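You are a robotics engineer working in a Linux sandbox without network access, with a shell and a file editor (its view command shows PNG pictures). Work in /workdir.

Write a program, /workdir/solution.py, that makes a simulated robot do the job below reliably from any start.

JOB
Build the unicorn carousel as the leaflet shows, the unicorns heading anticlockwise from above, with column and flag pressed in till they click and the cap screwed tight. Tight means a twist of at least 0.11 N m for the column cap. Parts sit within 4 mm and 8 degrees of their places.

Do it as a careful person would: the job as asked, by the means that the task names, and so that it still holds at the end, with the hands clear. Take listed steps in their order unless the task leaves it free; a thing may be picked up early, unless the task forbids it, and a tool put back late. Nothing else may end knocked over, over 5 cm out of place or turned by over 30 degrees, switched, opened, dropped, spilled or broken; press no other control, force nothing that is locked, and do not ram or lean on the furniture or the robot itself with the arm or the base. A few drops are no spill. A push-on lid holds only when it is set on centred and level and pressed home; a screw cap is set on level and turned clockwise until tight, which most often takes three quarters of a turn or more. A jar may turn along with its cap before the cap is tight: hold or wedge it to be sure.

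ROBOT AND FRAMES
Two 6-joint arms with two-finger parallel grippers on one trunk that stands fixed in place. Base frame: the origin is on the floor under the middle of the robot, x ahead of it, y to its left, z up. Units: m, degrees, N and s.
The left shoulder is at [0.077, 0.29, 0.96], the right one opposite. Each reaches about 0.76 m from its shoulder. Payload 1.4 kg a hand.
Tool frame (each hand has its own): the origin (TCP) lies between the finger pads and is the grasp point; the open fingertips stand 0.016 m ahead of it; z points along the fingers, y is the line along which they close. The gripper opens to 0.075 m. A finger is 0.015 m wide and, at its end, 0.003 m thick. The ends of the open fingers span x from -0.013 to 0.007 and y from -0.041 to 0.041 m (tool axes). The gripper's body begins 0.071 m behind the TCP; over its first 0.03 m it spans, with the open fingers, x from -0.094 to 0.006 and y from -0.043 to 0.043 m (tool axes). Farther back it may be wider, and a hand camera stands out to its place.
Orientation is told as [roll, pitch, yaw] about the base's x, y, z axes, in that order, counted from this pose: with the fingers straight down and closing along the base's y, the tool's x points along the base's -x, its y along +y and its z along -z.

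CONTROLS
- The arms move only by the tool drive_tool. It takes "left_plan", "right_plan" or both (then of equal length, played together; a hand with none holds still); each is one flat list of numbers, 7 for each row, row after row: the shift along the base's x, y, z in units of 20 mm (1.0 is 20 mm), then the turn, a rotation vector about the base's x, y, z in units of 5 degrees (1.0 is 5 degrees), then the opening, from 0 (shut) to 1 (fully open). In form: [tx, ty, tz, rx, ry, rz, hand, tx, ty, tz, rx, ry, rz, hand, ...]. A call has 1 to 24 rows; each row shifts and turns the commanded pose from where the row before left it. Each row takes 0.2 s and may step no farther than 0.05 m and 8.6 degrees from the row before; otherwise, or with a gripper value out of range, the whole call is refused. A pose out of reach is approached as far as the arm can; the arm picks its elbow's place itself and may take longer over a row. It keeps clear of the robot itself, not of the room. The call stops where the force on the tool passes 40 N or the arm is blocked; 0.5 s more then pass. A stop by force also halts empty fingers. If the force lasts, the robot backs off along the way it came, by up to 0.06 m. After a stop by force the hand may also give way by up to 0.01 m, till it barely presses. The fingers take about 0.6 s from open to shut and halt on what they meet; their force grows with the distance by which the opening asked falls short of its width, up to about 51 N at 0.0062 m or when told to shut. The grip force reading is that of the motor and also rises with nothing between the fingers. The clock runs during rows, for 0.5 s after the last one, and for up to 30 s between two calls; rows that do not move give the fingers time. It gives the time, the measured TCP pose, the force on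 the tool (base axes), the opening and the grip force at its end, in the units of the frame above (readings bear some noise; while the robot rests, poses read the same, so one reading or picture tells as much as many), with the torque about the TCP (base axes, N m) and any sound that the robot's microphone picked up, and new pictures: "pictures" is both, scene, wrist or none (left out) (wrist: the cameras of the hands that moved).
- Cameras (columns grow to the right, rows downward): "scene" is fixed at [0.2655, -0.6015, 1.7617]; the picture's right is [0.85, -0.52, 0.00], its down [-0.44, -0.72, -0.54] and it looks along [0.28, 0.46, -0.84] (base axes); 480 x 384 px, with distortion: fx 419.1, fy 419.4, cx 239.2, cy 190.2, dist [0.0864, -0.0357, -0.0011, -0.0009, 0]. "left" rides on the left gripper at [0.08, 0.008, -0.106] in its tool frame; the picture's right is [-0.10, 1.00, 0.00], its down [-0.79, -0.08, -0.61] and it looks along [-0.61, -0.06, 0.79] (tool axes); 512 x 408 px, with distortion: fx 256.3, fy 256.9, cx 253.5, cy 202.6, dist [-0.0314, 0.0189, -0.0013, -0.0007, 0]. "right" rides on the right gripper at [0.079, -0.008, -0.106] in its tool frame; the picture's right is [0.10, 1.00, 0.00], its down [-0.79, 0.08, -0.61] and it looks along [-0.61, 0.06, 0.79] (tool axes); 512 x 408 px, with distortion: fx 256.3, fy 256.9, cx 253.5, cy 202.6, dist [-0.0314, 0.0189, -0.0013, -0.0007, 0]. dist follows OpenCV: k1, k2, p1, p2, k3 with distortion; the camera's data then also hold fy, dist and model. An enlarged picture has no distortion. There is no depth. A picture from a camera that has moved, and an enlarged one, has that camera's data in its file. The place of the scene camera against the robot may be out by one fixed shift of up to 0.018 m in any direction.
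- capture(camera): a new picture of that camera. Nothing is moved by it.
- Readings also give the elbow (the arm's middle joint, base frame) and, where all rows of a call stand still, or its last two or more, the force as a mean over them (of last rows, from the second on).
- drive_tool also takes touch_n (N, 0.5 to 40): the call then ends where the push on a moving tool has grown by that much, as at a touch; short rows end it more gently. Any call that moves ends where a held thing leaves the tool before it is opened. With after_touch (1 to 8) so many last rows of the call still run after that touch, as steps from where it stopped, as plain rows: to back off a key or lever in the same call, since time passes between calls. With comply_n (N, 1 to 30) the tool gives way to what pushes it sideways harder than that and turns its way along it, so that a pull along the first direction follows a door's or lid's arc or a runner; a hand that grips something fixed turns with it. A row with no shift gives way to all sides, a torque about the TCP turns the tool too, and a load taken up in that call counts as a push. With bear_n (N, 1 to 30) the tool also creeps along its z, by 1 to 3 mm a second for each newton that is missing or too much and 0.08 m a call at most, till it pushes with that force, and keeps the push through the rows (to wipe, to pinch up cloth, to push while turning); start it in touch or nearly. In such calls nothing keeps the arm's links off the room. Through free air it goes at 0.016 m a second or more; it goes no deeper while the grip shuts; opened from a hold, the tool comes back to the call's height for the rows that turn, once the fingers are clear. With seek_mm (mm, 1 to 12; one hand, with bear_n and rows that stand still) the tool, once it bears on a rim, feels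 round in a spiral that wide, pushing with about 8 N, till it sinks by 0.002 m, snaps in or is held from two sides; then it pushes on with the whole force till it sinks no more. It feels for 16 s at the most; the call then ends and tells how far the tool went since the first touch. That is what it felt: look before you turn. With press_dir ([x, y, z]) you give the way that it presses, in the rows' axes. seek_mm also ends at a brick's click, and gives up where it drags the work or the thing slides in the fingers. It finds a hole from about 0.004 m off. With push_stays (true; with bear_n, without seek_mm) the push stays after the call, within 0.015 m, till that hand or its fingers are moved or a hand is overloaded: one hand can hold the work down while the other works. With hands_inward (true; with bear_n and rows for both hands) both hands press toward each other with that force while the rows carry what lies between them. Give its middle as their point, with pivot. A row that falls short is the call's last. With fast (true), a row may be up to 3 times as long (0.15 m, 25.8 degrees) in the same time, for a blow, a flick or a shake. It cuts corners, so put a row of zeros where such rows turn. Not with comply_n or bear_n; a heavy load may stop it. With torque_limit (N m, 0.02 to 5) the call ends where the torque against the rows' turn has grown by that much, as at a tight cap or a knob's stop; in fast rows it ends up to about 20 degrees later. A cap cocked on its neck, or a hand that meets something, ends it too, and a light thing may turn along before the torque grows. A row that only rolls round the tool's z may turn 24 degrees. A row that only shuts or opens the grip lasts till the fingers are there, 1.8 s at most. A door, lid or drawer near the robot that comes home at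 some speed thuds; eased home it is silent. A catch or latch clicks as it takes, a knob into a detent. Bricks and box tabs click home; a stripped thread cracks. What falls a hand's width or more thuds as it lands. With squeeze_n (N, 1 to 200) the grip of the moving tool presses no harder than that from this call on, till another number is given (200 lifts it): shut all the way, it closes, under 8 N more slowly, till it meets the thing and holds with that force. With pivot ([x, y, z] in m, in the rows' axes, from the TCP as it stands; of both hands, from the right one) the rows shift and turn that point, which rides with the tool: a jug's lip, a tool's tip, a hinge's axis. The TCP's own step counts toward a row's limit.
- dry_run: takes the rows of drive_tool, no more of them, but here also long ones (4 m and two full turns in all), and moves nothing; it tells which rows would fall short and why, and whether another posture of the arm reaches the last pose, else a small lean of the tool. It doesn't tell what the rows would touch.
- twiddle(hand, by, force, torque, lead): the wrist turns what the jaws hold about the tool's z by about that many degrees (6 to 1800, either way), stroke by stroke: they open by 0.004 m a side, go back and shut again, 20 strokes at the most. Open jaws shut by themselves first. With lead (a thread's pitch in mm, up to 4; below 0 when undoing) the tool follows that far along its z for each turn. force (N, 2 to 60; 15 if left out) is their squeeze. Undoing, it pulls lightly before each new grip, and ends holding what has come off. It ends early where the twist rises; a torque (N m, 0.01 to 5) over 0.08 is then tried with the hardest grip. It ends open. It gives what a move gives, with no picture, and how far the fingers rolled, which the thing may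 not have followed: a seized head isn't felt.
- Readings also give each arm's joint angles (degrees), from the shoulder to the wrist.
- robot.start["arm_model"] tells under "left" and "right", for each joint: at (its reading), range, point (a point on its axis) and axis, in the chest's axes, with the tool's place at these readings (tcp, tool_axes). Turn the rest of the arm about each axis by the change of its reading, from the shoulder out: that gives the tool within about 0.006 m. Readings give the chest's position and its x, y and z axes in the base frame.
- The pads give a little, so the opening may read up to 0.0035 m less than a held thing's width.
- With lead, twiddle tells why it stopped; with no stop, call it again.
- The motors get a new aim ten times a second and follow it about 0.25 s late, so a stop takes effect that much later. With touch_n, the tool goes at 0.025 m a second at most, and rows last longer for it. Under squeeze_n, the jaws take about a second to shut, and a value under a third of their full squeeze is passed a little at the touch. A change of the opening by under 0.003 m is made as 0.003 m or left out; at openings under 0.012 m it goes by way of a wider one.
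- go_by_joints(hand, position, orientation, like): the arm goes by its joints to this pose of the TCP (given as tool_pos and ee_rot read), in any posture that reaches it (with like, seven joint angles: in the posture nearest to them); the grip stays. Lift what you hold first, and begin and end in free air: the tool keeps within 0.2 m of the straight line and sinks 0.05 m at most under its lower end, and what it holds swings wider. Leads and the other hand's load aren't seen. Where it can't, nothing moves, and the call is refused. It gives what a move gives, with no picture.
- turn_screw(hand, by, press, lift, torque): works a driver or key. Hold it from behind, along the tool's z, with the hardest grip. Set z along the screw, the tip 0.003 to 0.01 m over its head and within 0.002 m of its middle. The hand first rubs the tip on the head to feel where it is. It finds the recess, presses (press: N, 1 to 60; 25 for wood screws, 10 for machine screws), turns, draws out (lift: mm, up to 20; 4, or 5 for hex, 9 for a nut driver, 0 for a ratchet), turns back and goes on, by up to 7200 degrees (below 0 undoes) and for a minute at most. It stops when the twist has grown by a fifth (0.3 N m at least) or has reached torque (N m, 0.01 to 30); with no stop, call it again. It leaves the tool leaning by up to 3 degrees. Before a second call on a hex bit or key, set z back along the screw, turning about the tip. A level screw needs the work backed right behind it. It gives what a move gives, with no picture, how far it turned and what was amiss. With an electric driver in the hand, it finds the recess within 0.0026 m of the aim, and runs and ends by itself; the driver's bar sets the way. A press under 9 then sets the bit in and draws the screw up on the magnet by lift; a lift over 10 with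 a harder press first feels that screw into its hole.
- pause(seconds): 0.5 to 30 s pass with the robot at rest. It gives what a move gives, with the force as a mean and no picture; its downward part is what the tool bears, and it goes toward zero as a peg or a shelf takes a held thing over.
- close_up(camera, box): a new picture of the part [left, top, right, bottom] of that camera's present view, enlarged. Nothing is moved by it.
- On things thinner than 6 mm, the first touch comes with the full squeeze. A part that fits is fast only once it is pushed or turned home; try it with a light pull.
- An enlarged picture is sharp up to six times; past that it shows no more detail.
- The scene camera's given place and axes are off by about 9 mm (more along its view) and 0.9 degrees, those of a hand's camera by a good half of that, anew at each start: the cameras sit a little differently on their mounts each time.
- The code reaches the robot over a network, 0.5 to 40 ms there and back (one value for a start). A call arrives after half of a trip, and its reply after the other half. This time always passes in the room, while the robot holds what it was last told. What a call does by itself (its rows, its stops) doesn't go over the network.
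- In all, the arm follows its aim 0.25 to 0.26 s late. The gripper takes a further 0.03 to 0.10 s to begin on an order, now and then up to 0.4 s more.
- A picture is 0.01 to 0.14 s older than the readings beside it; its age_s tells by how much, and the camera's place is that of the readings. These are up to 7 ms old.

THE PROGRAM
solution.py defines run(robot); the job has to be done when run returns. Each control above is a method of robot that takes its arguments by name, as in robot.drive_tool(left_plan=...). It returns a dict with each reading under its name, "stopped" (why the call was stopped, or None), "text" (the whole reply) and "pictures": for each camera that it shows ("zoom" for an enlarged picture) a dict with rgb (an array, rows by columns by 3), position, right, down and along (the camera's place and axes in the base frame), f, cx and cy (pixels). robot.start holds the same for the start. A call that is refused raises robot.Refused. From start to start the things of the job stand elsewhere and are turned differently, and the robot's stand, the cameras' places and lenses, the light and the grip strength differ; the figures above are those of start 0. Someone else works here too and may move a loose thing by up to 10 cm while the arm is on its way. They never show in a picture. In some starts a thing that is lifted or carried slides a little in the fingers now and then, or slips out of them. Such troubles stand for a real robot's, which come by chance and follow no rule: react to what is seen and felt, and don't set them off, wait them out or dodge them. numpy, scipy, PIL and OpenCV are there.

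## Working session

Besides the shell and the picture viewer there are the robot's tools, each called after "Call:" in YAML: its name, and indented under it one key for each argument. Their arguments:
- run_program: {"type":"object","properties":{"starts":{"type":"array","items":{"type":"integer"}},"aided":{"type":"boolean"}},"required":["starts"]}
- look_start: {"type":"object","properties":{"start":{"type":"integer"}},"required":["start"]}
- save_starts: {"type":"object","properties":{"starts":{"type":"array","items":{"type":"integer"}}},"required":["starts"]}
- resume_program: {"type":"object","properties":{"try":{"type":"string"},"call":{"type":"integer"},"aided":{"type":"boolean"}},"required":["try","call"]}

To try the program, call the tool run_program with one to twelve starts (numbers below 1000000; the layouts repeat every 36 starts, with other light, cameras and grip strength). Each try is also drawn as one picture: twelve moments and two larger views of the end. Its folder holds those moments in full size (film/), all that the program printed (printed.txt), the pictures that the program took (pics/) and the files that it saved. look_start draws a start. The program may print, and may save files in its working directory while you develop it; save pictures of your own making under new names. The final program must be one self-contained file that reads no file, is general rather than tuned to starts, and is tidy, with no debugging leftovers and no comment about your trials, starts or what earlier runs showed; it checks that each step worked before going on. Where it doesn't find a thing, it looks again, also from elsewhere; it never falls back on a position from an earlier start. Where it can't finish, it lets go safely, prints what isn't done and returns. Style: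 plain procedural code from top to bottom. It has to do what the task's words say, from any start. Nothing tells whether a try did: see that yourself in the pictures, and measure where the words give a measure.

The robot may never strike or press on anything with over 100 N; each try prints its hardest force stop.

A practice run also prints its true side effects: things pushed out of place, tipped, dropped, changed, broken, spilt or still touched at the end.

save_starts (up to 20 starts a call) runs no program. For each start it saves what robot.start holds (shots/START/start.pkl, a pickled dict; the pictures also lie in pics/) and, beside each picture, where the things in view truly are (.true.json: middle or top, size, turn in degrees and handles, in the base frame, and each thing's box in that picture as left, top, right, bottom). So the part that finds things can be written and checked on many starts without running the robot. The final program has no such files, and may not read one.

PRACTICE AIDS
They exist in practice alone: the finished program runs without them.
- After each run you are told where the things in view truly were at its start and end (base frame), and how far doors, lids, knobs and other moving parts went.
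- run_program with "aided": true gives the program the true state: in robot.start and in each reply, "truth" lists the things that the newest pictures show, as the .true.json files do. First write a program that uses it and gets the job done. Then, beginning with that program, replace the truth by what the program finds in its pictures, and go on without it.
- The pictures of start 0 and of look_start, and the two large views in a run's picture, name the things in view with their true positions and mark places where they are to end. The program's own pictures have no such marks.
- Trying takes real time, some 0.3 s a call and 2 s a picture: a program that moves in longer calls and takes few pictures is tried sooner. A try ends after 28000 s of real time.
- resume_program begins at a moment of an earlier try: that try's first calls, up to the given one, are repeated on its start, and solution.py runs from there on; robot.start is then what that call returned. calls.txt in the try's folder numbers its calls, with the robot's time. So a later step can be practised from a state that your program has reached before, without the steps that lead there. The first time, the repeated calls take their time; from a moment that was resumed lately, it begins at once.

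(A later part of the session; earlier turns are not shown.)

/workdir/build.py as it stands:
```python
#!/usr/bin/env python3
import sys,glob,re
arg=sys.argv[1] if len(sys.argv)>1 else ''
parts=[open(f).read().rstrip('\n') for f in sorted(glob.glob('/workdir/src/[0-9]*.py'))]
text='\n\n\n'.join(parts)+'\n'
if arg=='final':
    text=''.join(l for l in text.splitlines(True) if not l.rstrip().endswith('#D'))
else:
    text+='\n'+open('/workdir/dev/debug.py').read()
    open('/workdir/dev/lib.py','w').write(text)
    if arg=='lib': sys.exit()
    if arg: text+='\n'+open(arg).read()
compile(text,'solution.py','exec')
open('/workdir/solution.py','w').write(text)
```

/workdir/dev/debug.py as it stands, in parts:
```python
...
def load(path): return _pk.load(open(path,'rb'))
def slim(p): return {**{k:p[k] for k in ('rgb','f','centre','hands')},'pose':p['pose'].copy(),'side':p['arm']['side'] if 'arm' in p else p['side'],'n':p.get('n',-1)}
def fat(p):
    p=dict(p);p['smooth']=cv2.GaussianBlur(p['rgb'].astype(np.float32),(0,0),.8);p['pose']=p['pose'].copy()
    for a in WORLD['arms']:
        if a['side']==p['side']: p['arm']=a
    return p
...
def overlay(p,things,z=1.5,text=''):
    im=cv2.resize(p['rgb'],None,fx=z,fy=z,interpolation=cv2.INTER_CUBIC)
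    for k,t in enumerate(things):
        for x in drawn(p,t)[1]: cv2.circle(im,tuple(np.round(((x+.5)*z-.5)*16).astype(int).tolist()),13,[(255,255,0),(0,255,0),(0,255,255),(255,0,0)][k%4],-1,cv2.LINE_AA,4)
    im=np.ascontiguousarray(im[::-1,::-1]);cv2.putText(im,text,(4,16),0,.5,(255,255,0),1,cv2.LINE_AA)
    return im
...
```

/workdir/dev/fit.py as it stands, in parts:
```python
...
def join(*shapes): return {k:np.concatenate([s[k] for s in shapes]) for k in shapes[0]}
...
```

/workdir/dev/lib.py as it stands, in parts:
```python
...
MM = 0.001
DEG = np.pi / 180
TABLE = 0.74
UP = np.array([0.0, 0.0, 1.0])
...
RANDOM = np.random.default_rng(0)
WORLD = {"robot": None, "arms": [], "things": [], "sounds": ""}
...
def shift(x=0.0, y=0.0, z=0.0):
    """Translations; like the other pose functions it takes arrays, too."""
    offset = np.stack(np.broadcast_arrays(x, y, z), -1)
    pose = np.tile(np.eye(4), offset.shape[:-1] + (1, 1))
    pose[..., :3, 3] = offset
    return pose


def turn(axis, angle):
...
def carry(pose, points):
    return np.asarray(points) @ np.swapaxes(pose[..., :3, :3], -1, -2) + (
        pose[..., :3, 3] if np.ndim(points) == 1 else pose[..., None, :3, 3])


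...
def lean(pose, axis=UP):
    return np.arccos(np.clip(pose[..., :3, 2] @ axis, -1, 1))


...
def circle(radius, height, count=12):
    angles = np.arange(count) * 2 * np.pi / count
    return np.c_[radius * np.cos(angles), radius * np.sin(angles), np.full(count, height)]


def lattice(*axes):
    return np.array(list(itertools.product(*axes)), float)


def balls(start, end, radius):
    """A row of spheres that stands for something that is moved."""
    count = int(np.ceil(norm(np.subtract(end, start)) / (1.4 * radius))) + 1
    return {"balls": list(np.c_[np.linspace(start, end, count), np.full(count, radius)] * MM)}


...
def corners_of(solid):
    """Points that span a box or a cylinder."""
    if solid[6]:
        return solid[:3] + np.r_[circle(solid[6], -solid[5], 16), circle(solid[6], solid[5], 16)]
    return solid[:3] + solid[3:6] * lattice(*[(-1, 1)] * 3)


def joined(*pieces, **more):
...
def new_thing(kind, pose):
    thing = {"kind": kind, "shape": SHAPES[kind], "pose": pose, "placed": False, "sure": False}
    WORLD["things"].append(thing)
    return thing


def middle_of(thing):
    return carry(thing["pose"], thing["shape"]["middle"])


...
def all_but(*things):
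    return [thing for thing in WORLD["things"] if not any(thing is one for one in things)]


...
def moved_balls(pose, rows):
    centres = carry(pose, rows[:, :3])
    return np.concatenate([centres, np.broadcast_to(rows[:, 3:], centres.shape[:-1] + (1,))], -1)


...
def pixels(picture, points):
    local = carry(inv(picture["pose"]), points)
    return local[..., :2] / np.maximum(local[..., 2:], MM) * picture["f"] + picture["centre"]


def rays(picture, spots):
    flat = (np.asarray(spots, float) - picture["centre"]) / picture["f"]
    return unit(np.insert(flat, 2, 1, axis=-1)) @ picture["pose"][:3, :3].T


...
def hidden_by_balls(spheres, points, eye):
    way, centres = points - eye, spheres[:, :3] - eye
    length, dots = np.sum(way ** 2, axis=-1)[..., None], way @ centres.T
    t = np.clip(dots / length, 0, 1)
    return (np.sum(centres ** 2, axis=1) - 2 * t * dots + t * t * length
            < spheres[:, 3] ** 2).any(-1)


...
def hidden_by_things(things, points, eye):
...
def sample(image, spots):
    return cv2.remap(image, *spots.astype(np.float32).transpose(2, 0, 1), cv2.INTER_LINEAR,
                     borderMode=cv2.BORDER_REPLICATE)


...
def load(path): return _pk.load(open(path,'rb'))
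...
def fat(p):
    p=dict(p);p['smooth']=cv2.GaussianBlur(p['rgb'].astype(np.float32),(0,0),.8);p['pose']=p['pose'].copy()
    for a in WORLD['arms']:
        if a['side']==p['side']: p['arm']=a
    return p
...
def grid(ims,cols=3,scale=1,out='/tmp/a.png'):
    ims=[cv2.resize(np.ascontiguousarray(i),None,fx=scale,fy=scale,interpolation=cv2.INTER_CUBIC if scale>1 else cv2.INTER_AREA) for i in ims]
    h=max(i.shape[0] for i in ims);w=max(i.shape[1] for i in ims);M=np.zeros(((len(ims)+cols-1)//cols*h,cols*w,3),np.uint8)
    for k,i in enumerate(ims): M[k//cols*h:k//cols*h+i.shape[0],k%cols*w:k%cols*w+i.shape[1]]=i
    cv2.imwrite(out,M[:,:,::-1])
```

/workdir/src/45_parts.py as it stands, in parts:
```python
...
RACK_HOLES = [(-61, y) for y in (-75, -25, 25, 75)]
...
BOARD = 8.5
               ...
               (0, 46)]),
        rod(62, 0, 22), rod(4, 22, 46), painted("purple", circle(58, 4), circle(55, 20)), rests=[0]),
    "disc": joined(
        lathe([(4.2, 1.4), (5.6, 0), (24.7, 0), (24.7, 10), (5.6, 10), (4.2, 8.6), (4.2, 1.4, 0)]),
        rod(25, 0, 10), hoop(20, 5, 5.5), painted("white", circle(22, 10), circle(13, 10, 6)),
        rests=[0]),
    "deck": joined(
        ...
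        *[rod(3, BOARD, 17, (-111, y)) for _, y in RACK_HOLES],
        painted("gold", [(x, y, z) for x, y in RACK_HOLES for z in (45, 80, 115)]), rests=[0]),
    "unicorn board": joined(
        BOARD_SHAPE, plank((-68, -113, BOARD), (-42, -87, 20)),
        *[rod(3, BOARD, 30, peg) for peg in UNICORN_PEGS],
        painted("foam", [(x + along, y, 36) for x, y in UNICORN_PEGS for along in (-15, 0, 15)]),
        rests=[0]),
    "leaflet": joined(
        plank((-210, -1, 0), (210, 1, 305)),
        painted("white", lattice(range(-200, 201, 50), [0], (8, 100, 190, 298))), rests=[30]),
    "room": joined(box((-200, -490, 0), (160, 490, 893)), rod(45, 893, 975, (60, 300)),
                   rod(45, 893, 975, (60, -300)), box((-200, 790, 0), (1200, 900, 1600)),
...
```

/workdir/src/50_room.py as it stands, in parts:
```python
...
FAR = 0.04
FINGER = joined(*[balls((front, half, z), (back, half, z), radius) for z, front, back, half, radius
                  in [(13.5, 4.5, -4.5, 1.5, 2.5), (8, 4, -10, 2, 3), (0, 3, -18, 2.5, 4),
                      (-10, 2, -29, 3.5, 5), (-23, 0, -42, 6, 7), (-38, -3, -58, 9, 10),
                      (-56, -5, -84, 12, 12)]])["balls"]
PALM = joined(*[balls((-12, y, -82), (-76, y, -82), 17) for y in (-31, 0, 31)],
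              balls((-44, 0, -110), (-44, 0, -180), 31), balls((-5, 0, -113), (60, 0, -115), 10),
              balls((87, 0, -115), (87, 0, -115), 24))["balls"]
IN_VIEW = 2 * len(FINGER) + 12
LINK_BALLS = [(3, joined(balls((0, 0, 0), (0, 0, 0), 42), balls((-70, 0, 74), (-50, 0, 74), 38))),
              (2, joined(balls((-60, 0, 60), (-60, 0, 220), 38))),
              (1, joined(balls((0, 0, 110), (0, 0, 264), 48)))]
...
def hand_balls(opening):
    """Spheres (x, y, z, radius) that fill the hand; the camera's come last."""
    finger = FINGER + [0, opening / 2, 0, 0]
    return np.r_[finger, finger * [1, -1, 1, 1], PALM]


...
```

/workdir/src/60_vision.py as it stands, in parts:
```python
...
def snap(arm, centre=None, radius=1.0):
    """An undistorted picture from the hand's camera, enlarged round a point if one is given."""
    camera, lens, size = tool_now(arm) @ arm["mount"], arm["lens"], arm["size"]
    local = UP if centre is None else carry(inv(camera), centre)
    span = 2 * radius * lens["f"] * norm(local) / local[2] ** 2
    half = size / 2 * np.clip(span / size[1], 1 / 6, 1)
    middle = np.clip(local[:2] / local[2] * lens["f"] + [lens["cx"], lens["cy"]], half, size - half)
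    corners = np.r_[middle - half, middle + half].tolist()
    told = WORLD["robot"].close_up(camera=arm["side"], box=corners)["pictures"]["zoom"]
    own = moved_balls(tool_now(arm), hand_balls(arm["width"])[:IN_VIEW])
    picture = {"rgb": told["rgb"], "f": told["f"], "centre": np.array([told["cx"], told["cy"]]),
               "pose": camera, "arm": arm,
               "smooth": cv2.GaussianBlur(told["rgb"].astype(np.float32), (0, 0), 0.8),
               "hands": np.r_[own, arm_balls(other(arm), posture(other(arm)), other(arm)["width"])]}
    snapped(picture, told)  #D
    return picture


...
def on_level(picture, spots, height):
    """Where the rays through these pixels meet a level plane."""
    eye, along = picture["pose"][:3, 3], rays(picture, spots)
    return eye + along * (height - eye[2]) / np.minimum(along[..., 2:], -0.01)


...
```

```bash
cd /workdir; cat > src/70_search.py <<'E'
# ------------------------------------------------------------------------------- finding things

# Ranges of hue, saturation and brightness, with the table's grey as brightness 1.
COLOURS = {
    "purple": [(250, 295, 0.33, 1, 0.45)], "teal": [(140, 185, 0.18, 1, 0.6)],
    "blue": [(200, 235, 0.42, 1, 0.4)], "red": [(345, 9, 0.6, 1, 0.5)],
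    "orange": [(9, 27, 0.68, 1, 0.5)], "gold": [(27, 55, 0.66, 1, 0.4)],
    "wood": [(22, 50, 0.3, 0.66, 0.7)], "pink": [(310, 350, 0.25, 0.8, 0.6)],
    "white": [(0, 360, 0, 0.27, 1.25)]}
COLOURS["striped"] = COLOURS["pink"] + [(0, 360, 0, 0.27, 1.1)]
COLOURS["foam"] = COLOURS["purple"] + COLOURS["white"]


def coloured(picture, colour):
    if "hsv" not in picture:
        picture["hsv"] = cv2.split(cv2.cvtColor(picture["smooth"] / picture["arm"]["grey"],
                                                cv2.COLOR_RGB2HSV))
    hue, saturation, value = picture["hsv"]
    return np.any([((hue - first) % 360 <= (last - first - 0.01) % 360) & (saturation >= dull)
                   & (saturation <= vivid) & (value > dark)
                   for first, last, dull, vivid, dark in COLOURS[colour]], axis=0)


def table_grey(picture, base):
    """The colour of the bare table round the base."""
    points, eye = carry(base["pose"], circle(80, 0, 60) * MM), picture["pose"][:3, 3]
    points = points[~hidden_by_things([base], points, eye)]
    return np.median(sample(picture["smooth"], pixels(picture, points)[None])[0], axis=0)
E
./build.py lib; cat > dev/sv.py <<'E'
from lib import *
def world(r):
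    D=load(f'../runs/{r}/survey.pkl');WORLD['arms']=D['arms'];WORLD['things']=[];new_thing('room',np.eye(4));base=new_thing('base',D['base']);base['sure']=True
    for a in D['arms']:
        if 'grey' not in a: a['grey']=np.median([table_grey(fat(p),base) for p in D['cal'] if p['side']==a['side']],0).astype(np.float32)
    return [fat(p) for p in D['pics']]
PAL=dict(wood=(120,80,40),white=(255,255,255),purple=(160,60,255),teal=(0,220,200),blue=(0,80,255),red=(255,0,0),orange=(255,130,0),gold=(255,255,0),pink=(255,120,200))
def classes(p):
    im=np.zeros_like(p['rgb'])
    for k,c in PAL.items(): im[coloured(p,k)]=c
    return im[::-1,::-1]
E
cat > /tmp/v.py <<'E'
from sv import *
ims=[]
for r,ix in (('014_start0',(2,11)),('014_start3',(2,12)),('017_start1',(3,7)),('017_start2',(2,8))):
    S=world(r);print([a['grey'].round() for a in WORLD['arms']])
    for i in ix: ims+=[np.clip(S[i]['rgb']/S[i]['arm']['grey']*125,0,255).astype(np.uint8)[::-1,::-1],classes(S[i])]
grid(ims,4,.85)
E
./py /tmp/v.py | sed 's/array//g;s/, dtype=float32//g'
```

```text
[([108., 107., 110.]), ([107., 108., 111.])]
[([153., 139., 145.]), ([119., 118., 128.])]
[([143., 136., 144.]), ([143., 138., 141.])]
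[([114., 111., 117.]), ([129., 127., 139.])]
```

View /tmp/a.png

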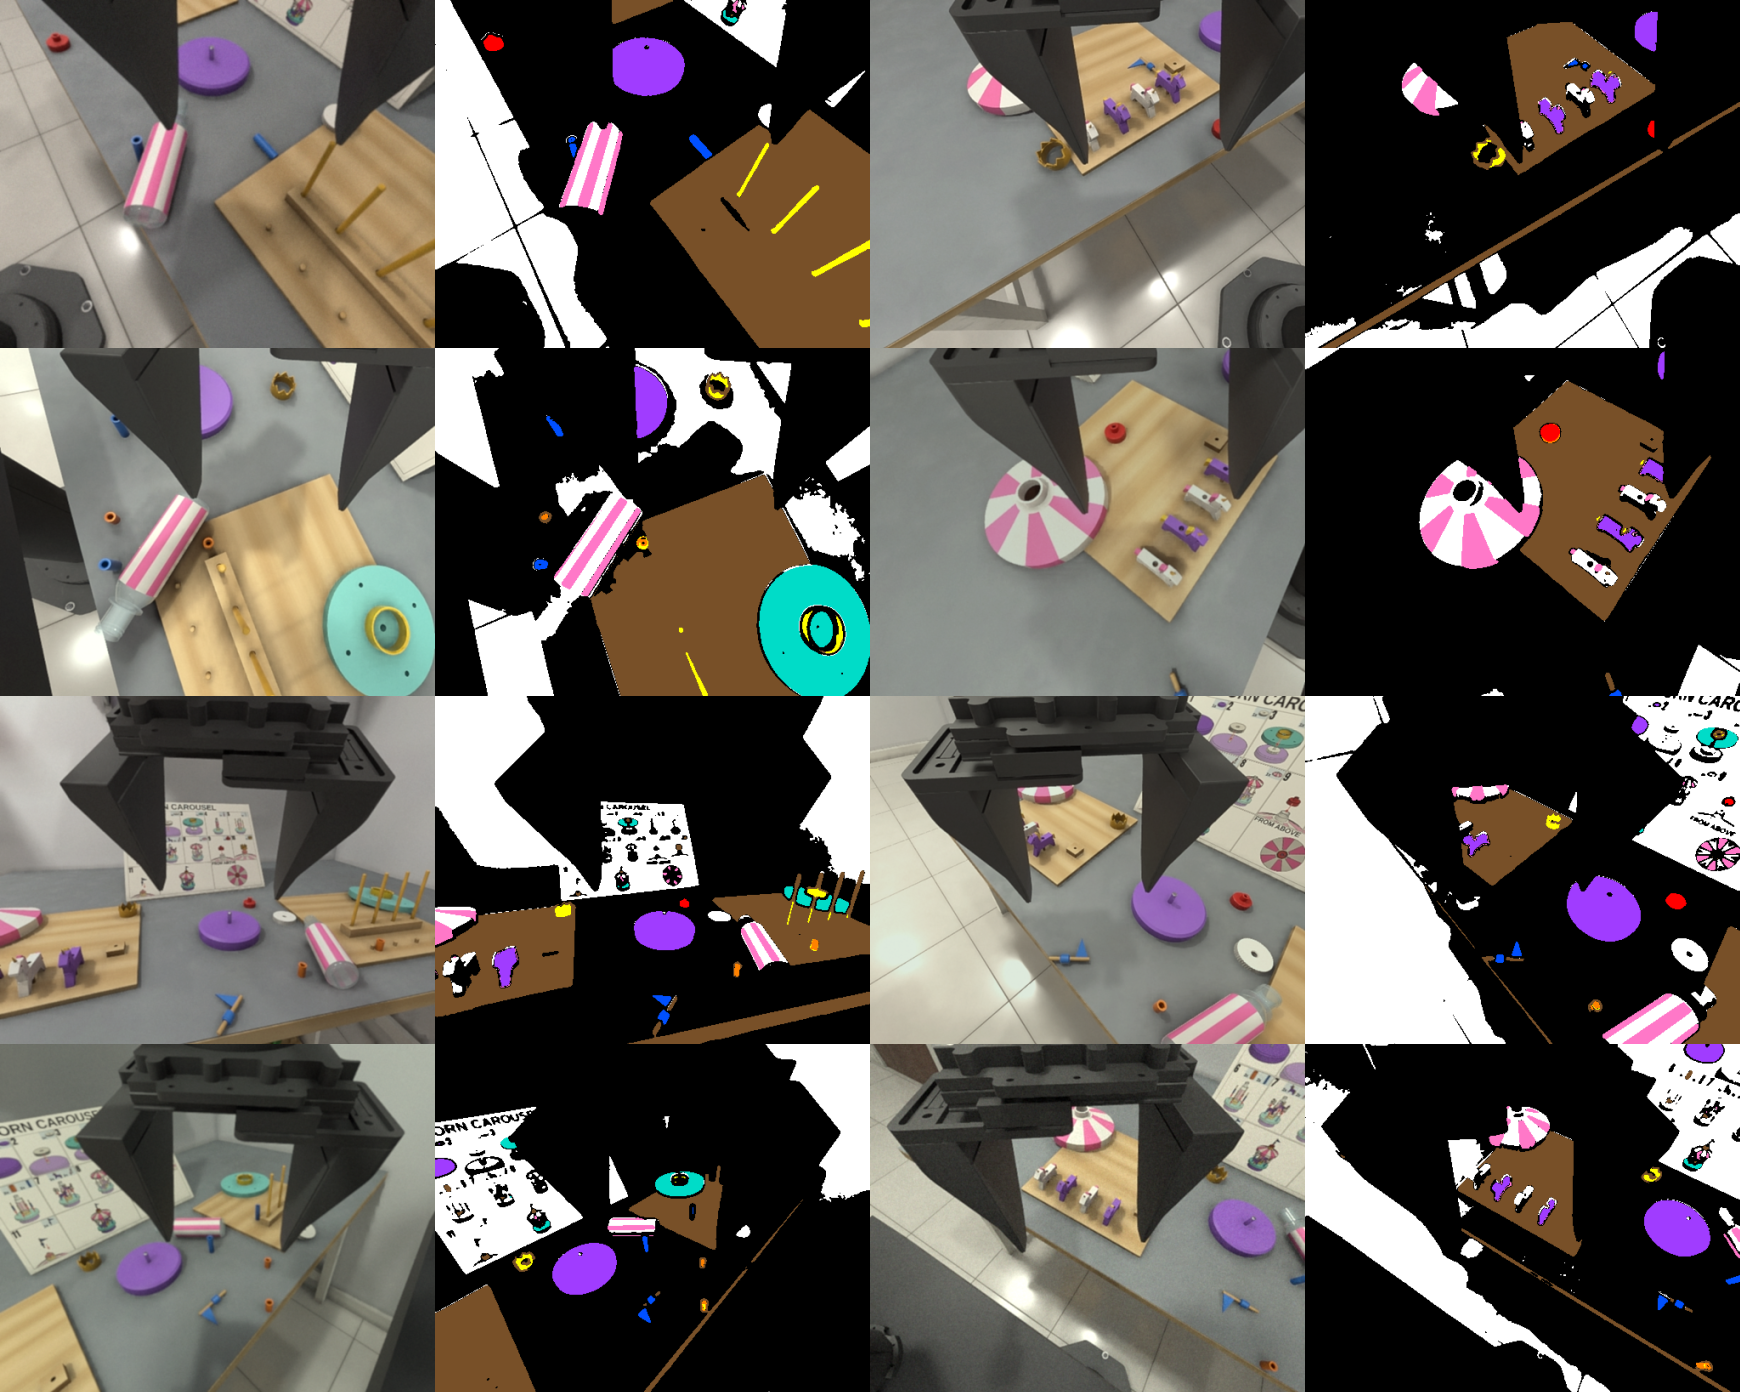

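```bash
cd /workdir; python3 - <<'E'
p='/workdir/src/70_search.py';s=open(p).read()
s='''# ------------------------------------------------------------------------------- finding things

# Ranges of hue and saturation and the least brightness, with the table's grey as 1.
COLOURS = {"purple": (250, 295, 0.33, 1, 0.45), "teal": (140, 185, 0.18, 1, 0.6),
           "blue": (200, 235, 0.4, 1, 0.4), "red": (345, 9, 0.58, 1, 0.5),
           "orange": (9, 29, 0.64, 1, 0.5), "gold": (30, 55, 0.64, 1, 0.4),
           "wood": (22, 50, 0.3, 0.68, 0.7), "pink": (310, 350, 0.25, 0.8, 0.6),
           "white": (0, 359.99, 0, 0.27, 1.25)}


def coloured(picture, colour):
    if "hsv" not in picture:
        picture["hsv"] = cv2.split(cv2.cvtColor(picture["smooth"] / picture["arm"]["grey"],
                                                cv2.COLOR_RGB2HSV))
    hue, saturation, value = picture["hsv"]
    first, last, dull, vivid, dark = COLOURS[colour]
    return (((hue - first) % 360 <= (last - first) % 360) & (saturation >= dull)
            & (saturation <= vivid) & (value > dark))


def table_grey(picture, base):
    """The colour of the bare table round the base."""
    points, eye = carry(base["pose"], circle(80, 0, 60) * MM), picture["pose"][:3, 3]
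    points = points[~hidden_by_things([base], points, eye)]
    return np.median(sample(picture["smooth"], pixels(picture, points)[None])[0], axis=0)


def uncovered(picture, things):
    """A mask of the picture that is 0 where the hands or these things are."""
    mask = np.ones(picture["rgb"].shape[:2], np.uint8)
    hands = moved_balls(inv(picture["pose"]), picture["hands"])
    for (x, y, z, radius) in hands[hands[:, 2] > 0.02]:
        spot = np.array([x, y]) / z * picture["f"] + picture["centre"]
        cv2.circle(mask, np.int32(spot).tolist(), int(1.1 * radius / z * picture["f"]), 0, -1)
    for thing in things:
        for solid in thing["shape"]["solids"][thing["kind"].endswith("board"):]:
            points = carry(thing["pose"], corners_of(solid))
            if carry(inv(picture["pose"]), points)[:, 2].max() > 0.02:
                hull = cv2.convexHull(np.int32(pixels(picture, points).clip(-9000, 9000)))
                cv2.fillConvexPoly(mask, hull, 0)
    return cv2.erode(mask, np.ones((5, 5)))


def evidence(pictures, thing):
    """For each picture and colour of the thing: 1 where it shows, -1 where not, 0 if in doubt."""
    known = [one for one in all_but(thing) if one["sure"]]
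    maps = []
    for picture in pictures:
        free, blur = uncovered(picture, known), max(1, MM * picture["scale"])
        maps.append([])
        for colour, _ in thing["shape"]["paint"]:
            value = np.maximum(2.0 * coloured(picture, colour), coloured(picture, "white")) - 1
            value = cv2.dilate(np.float32(value), np.ones((2 * round(blur) + 1,) * 2)) * free
            maps[-1].append(np.pad(cv2.GaussianBlur(value, (0, 0), 1.3 * blur), 1))
    return maps


def support(pictures, maps, shape, poses):
    """For each pose and picture, how well the colours agree, from -1 to 1."""
    def values(picture, image, points):
        return sample(image, pixels(picture, carry(poses, points)) + 1)

    scores = []
    for picture, images in zip(pictures, maps):
        means = [values(picture, image, points).mean(1)
                 for image, (_, points) in zip(images, shape["paint"])]
        scores.append(0.5 * means[0] + 0.5 * np.mean(means, axis=0))
        if "surround" in shape:
            scores[-1] -= values(picture, images[0], shape["surround"] * MM).clip(0).mean(1)
    return np.array(scores).T


def resting(shape, rest, rows):
    """Poses on the table. Rows are x, y, lift, yaw and two tilts."""
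    x, y, lift, yaw, roll, pitch = rows.T
    poses = (shift(x, y) @ turn(X, roll) @ turn(Y, pitch) @ turn(Z, yaw) @ turn(X, rest * DEG)
             @ shift(*-shape["paint"][0][1].mean(0)))
    poses[:, 2, 3] += TABLE + abs(lift) - carry(poses, shape["corners"])[..., 2].min(1)
    return poses


def search(thing, pictures, maps):
    """The poses, one for each way of lying, that fit the colours best; the best comes first."""
    shape, found = thing["shape"], []
    height = TABLE + min(shape["middle"][2], 0.02)
    seeds = np.vstack([on_level(picture, np.argwhere(images[0] > 0.2)[:, ::-1] - 1, height)
                       for picture, images in zip(pictures, maps)])
    seeds = seeds[(abs(seeds[:, :2] - [0.55, 0]) < [0.42, 0.8]).all(1)]
    if not len(seeds):
        return []
    _, first = np.unique(np.round(seeds / (shape["radius"] / 8)), axis=0, return_index=True)
    free = np.array([1, 1, 0, 1, 0, 0] if shape.get("level") else [1] * 6)
    spread = np.r_[[0.3 * shape["radius"]] * 2, 4 * MM, 0.7, [min(0.12, 0.004 / shape["radius"])] * 2]
    for rest in shape["rests"]:
        rows = RANDOM.normal(0, spread * [1, 1, 1, 10, 0.5, 0.5], (3000, 6)) * free
        rows[:, :2] += seeds[RANDOM.choice(first, 3000), :2]
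        for step in 0.72 ** np.arange(9):
            poses = resting(shape, rest, rows)
            scores = support(pictures, maps, shape, poses).clip(-0.4).sum(1)
            scores -= 0.05 * norm(rows[:, [2, 4, 5]] / [0.01, 0.2, 0.2], axis=1) ** 2
            best = np.argsort(-scores)[:int(60 * step) + 5]
            steps = RANDOM.normal(0, step * spread, (400, 6)) * RANDOM.integers(0, 2, (400, 6))
            rows = np.r_[rows[best], rows[RANDOM.choice(best, 400)] + steps * free]
        found.append((scores[best[0]], poses[best[0]]))
    thing["scores"] = sorted([score for score, _ in found])[::-1]  #D
    return [pose for _, pose in sorted(found, key=lambda pair: -pair[0])]
'''
open(p,'w').write(s)
p='/workdir/src/45_parts.py';s=open(p).read()
s=s.replace('"striped"','"pink"').replace('"foam"','"purple"')
s=s.replace('''circle(13, 10, 6)),
        rests=[0]),''','''circle(13, 10, 6)),
        surround=circle(40, 0), rests=[0]),''')
s=s.replace('''circle(55, 20)), rests=[0]),''','''circle(55, 20)),
        rests=[0], level=True),''')
s=s.replace('''(45, 80, 115)]), rests=[0]),''','''(45, 80, 115)]),
        rests=[0], level=True),''')
s=s.replace('''(-15, 0, 15)]),
        rests=[0]),''','''(-15, 0, 15)]),
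        rests=[0], level=True),''')
s=s.replace('''(8, 100, 190, 298))), rests=[30]),''','''(8, 100, 190, 298))),
        surround=lattice(range(-200, 201, 50), [-15], [-10]), rests=[-30], level=True),''')
open(p,'w').write(s)
p='/workdir/src/60_vision.py';s=open(p).read()
s=s.replace('''               "pose": camera, "arm": arm,
''','''               "pose": camera, "arm": arm, "scale": told["f"] / norm(local),
''').replace("local = UP if centre is None","local = 0.4 * UP if centre is None")
open(p,'w').write(s)
p='/workdir/dev/debug.py';s=open(p).read()
s=s.replace("'n':p.get('n',-1)}","'n':p.get('n',-1),'scale':p.get('scale',p['f']/.4)}").replace("p['pose']=p['pose'].copy()\n    for","p['pose']=p['pose'].copy();p.setdefault('scale',p['f']/.4)\n    for")
open(p,'w').write(s)
E
./build.py lib; cat > /tmp/v.py <<'E'
from sv import *
import time,sys
ims=[]
for r in ('014_start0','014_start3','017_start1','017_start2'):
    S=world(r);out=[];t0=time.time()
    for kind in ['leaflet','pole board','unicorn board','deck','canopy','column']+['purple unicorn']*2+['white unicorn']*2+['disc','cap','crown','long straw','long straw','flag','short straw','short straw']:
        t=new_thing(kind,np.eye(4));c=search(t,S,evidence(S,t));t['pose']=c[0];t['sure']=True
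        m=middle_of(t)*1e3;out.append(f"{kind[:7]} {m[0]:.0f},{m[1]:.0f},{m[2]:.0f} {lean(t['pose'])/DEG:.0f}° {t['scores'][0]:.1f}")
        if kind=='pole board':
            for h in RACK_HOLES: new_thing('pole',t['pose']@shift(h[0]*MM,h[1]*MM,BOARD*MM))['sure']=True
    print(r,round(time.time()-t0),'; '.join(out))
    for i in {'014_start0':(2,11),'014_start3':(2,12),'017_start1':(3,7),'017_start2':(2,8)}[r]: ims.append(overlay(S[i],WORLD['things'][1:],1.2))
grid(ims,4,.8)
E
./py /tmp/v.py
```

```text
014_start0 9 leaflet 849,-60,873 30° 3.9; pole bo 612,244,753 0° 2.9; unicorn 603,235,755 0° 3.1; deck 728,-448,765 6° 3.7; canopy 682,371,773 3° 1.4; column 440,-145,765 91° 1.6; purple  512,175,779 3° 3.2; purple  507,274,778 8° 1.6; white u 666,-238,758 79° 2.9; white u 891,149,772 2° 2.2; disc 343,-210,759 16° 1.1; cap 410,147,752 1° 3.7; crown 582,-715,760 90° 0.3; long st 555,-201,746 90° 3.8; long st 420,-122,761 4° 2.4; flag 584,181,755 102° 3.4; short s 567,-491,751 4° 1.5; short s 389,-393,751 4° 1.4
014_start3 10 leaflet 698,-44,873 30° 2.9; pole bo 408,272,753 0° 2.9; unicorn 407,252,755 0° 3.7; deck 487,-425,763 5° 3.8; canopy 490,370,771 2° 1.1; column 290,-214,771 86° 0.7; purple  313,306,778 1° 3.1; purple  306,207,779 1° 2.9; white u 158,25,771 4° 2.3; white u 695,134,748 91° 1.5; disc 751,147,749 8° 1.3; cap 482,225,756 144° 5.0; crown 516,-49,755 6° 3.5; long st 265,-59,760 3° 2.7; long st 212,-225,766 12° 1.4; flag 216,434,747 91° 1.4; short s 319,-241,757 7° 1.8; short s 225,-173,753 6° 1.5
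017_start1 9 leaflet 882,45,873 30° 3.4; pole bo 588,358,753 0° 2.4; unicorn 588,324,755 0° 3.6; deck 645,-437,766 7° 3.4; canopy 648,460,774 5° 1.1; column 444,-122,766 88° 2.5; purple  498,257,783 7° 1.9; purple  488,358,783 5° 1.2; white u 603,-136,752 91° 5.2; white u 263,548,746 90° 4.1; disc 219,553,752 2° 1.5; cap 694,-80,752 0° 5.6; crown 692,217,760 10° 3.1; long st 504,-465,761 5° 3.8; long st 390,-315,761 3° 2.7; flag 407,63,744 91° 3.0; short s 442,-71,751 9° 4.7; short s 461,-234,758 4° 3.6
017_start2 8 leaflet 750,-78,873 30° 2.8; pole bo 477,243,753 0° 2.1; unicorn 478,244,755 0° 2.7; deck 574,-423,765 4° 4.3; canopy 567,377,774 4° 1.8; column 531,-161,763 91° 1.6; purple  379,194,778 2° 0.8; purple  380,307,775 9° 0.4; white u 281,538,774 5° 2.6; white u 767,-863,778 7° 2.6; disc 328,-323,751 12° 4.0; cap 746,245,752 0° 1.2; crown 618,37,754 3° 1.0; long st 348,-62,746 91° 2.9; long st 447,-155,763 5° 2.7; flag 338,-68,745 94° 0.1; short s 280,-121,750 0° 4.5; short s 333,-195,750 4° 1.4
```

View /tmp/a.png

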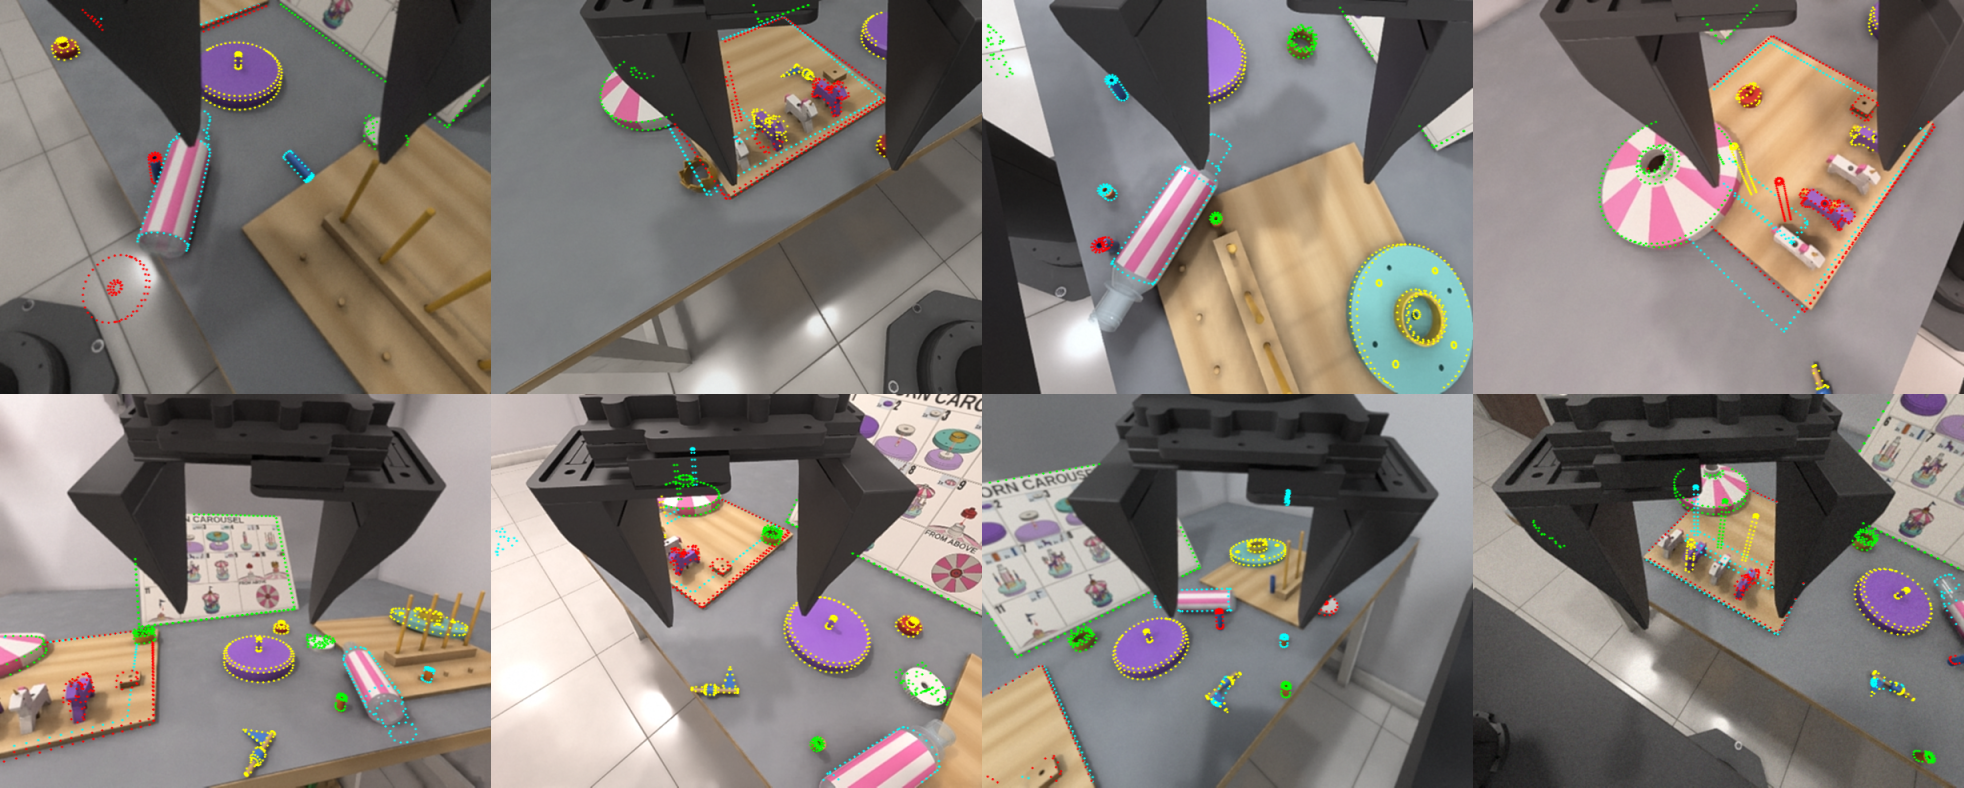

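```bash
cd /workdir; python3 - <<'E'
p='/workdir/src/50_room.py';s=open(p).read()
a=s.index('FINGER = ');b=s.index('LINK_BALLS')
s=s[:a]+'''FINGER = joined(*[balls((front, half, z), (back, half, z), radius) for z, front, back, half, radius
                  in [(13.5, 4.5, -4.5, 1.5, 2.5), (8, 4, -10, 2, 3), (1, 3, -17, 2.5, 4),
                      (-8, 2, -26, 3.5, 5), (-19, 1, -37, 5.5, 6.5), (-31, -1, -49, 8, 9),
                      (-45, -3, -64, 10, 11), (-60, -4, -84, 12, 13)]])["balls"]
PALM = joined(balls((-5, -38, -76), (-5, 38, -76), 13),
              *[balls((-14, y, -85), (-76, y, -82), 17) for y in (-31, 0, 31)],
              balls((-44, 0, -110), (-44, 0, -180), 31), balls((-5, 0, -113), (60, 0, -115), 10),
              balls((87, 0, -115), (87, 0, -115), 24))["balls"]
IN_VIEW = 2 * len(FINGER) + 18
'''+s[b:]
open(p,'w').write(s)
E
./build.py lib; cat > /tmp/v.py <<'E'
from sv import *
S=world('017_start1');print(len(FINGER),len(PALM))
ims=[]
def show(p,w):
    a=p['arm'];p['hands']=moved_balls(p['pose']@inv(a['mount']),hand_balls(w)[:IN_VIEW])
    u=lattice(range(512),range(408));h=hidden_by_balls(p['hands'],p['pose'][:3,3]+rays(p,u[::1])*.5,p['pose'][:3,3]).reshape(512,408).T
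    im=(255*(p['rgb']/255)**.6).astype(np.uint8);im[h,1]=im[h,1]//2+110;ims.append(im[::-1,::-1])
    im=(255*(p['rgb']/255)**.6).astype(np.uint8);h=uncovered(p,[])==0;im[h,1]=im[h,1]//2+110;ims.append(im[::-1,::-1])
show(S[7],.075);show(S[3],.075)
grid(ims,4,.8)
E
./py /tmp/v.py
```

```text
41 28Traceback (most recent call last):
  File "/tmp/v.py", line 9, in <module>
    show(S[7],.075);show(S[3],.075)
    ~~~~^^^^^^^^^^^
  File "/tmp/v.py", line 7, in show
    im=(255*(p['rgb']/255)**.6).astype(np.uint8);im[h,1]=im[h,1]//2+110;ims.append(im[::-1,::-1])
                                                         ~~^^^^^
IndexError: boolean index did not match indexed array along axis 0; size of axis is 410 but size of corresponding boolean axis is 408
```

View /tmp/a.png

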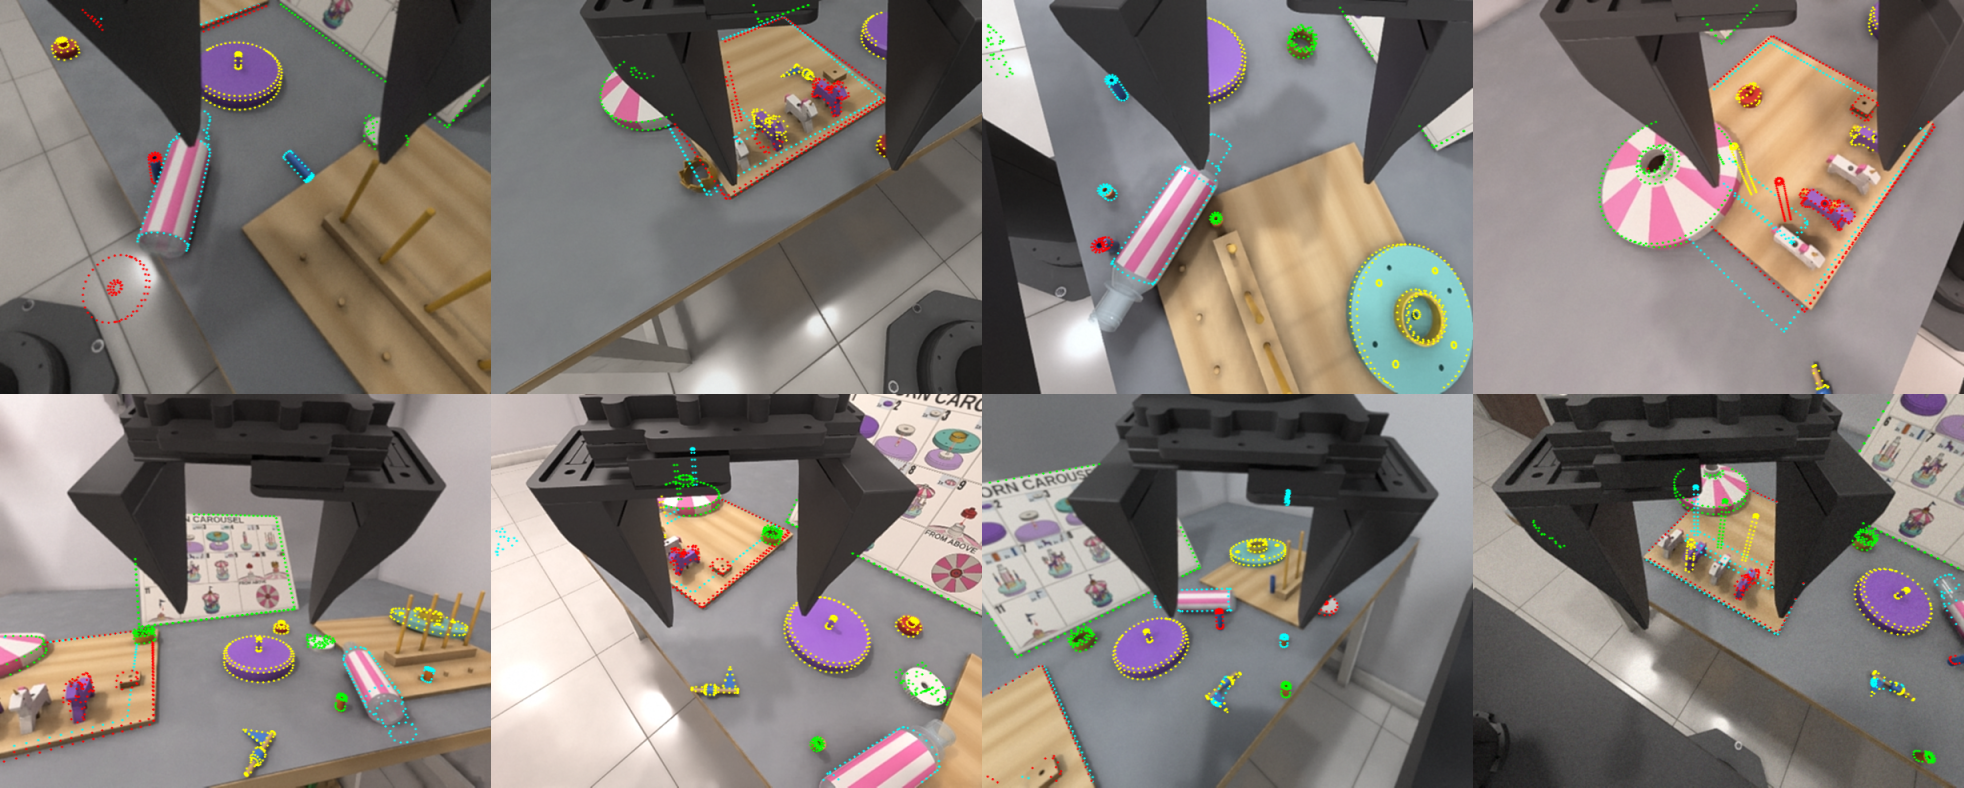

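```bash
cd /workdir; sed -i 's|^cd /workdir/dev;|rm -f /tmp/a.png; cd /workdir/dev;|' py; sed -i 's/408/410/g' /tmp/v.py; ./py /tmp/v.py
```

```text
41 28
```

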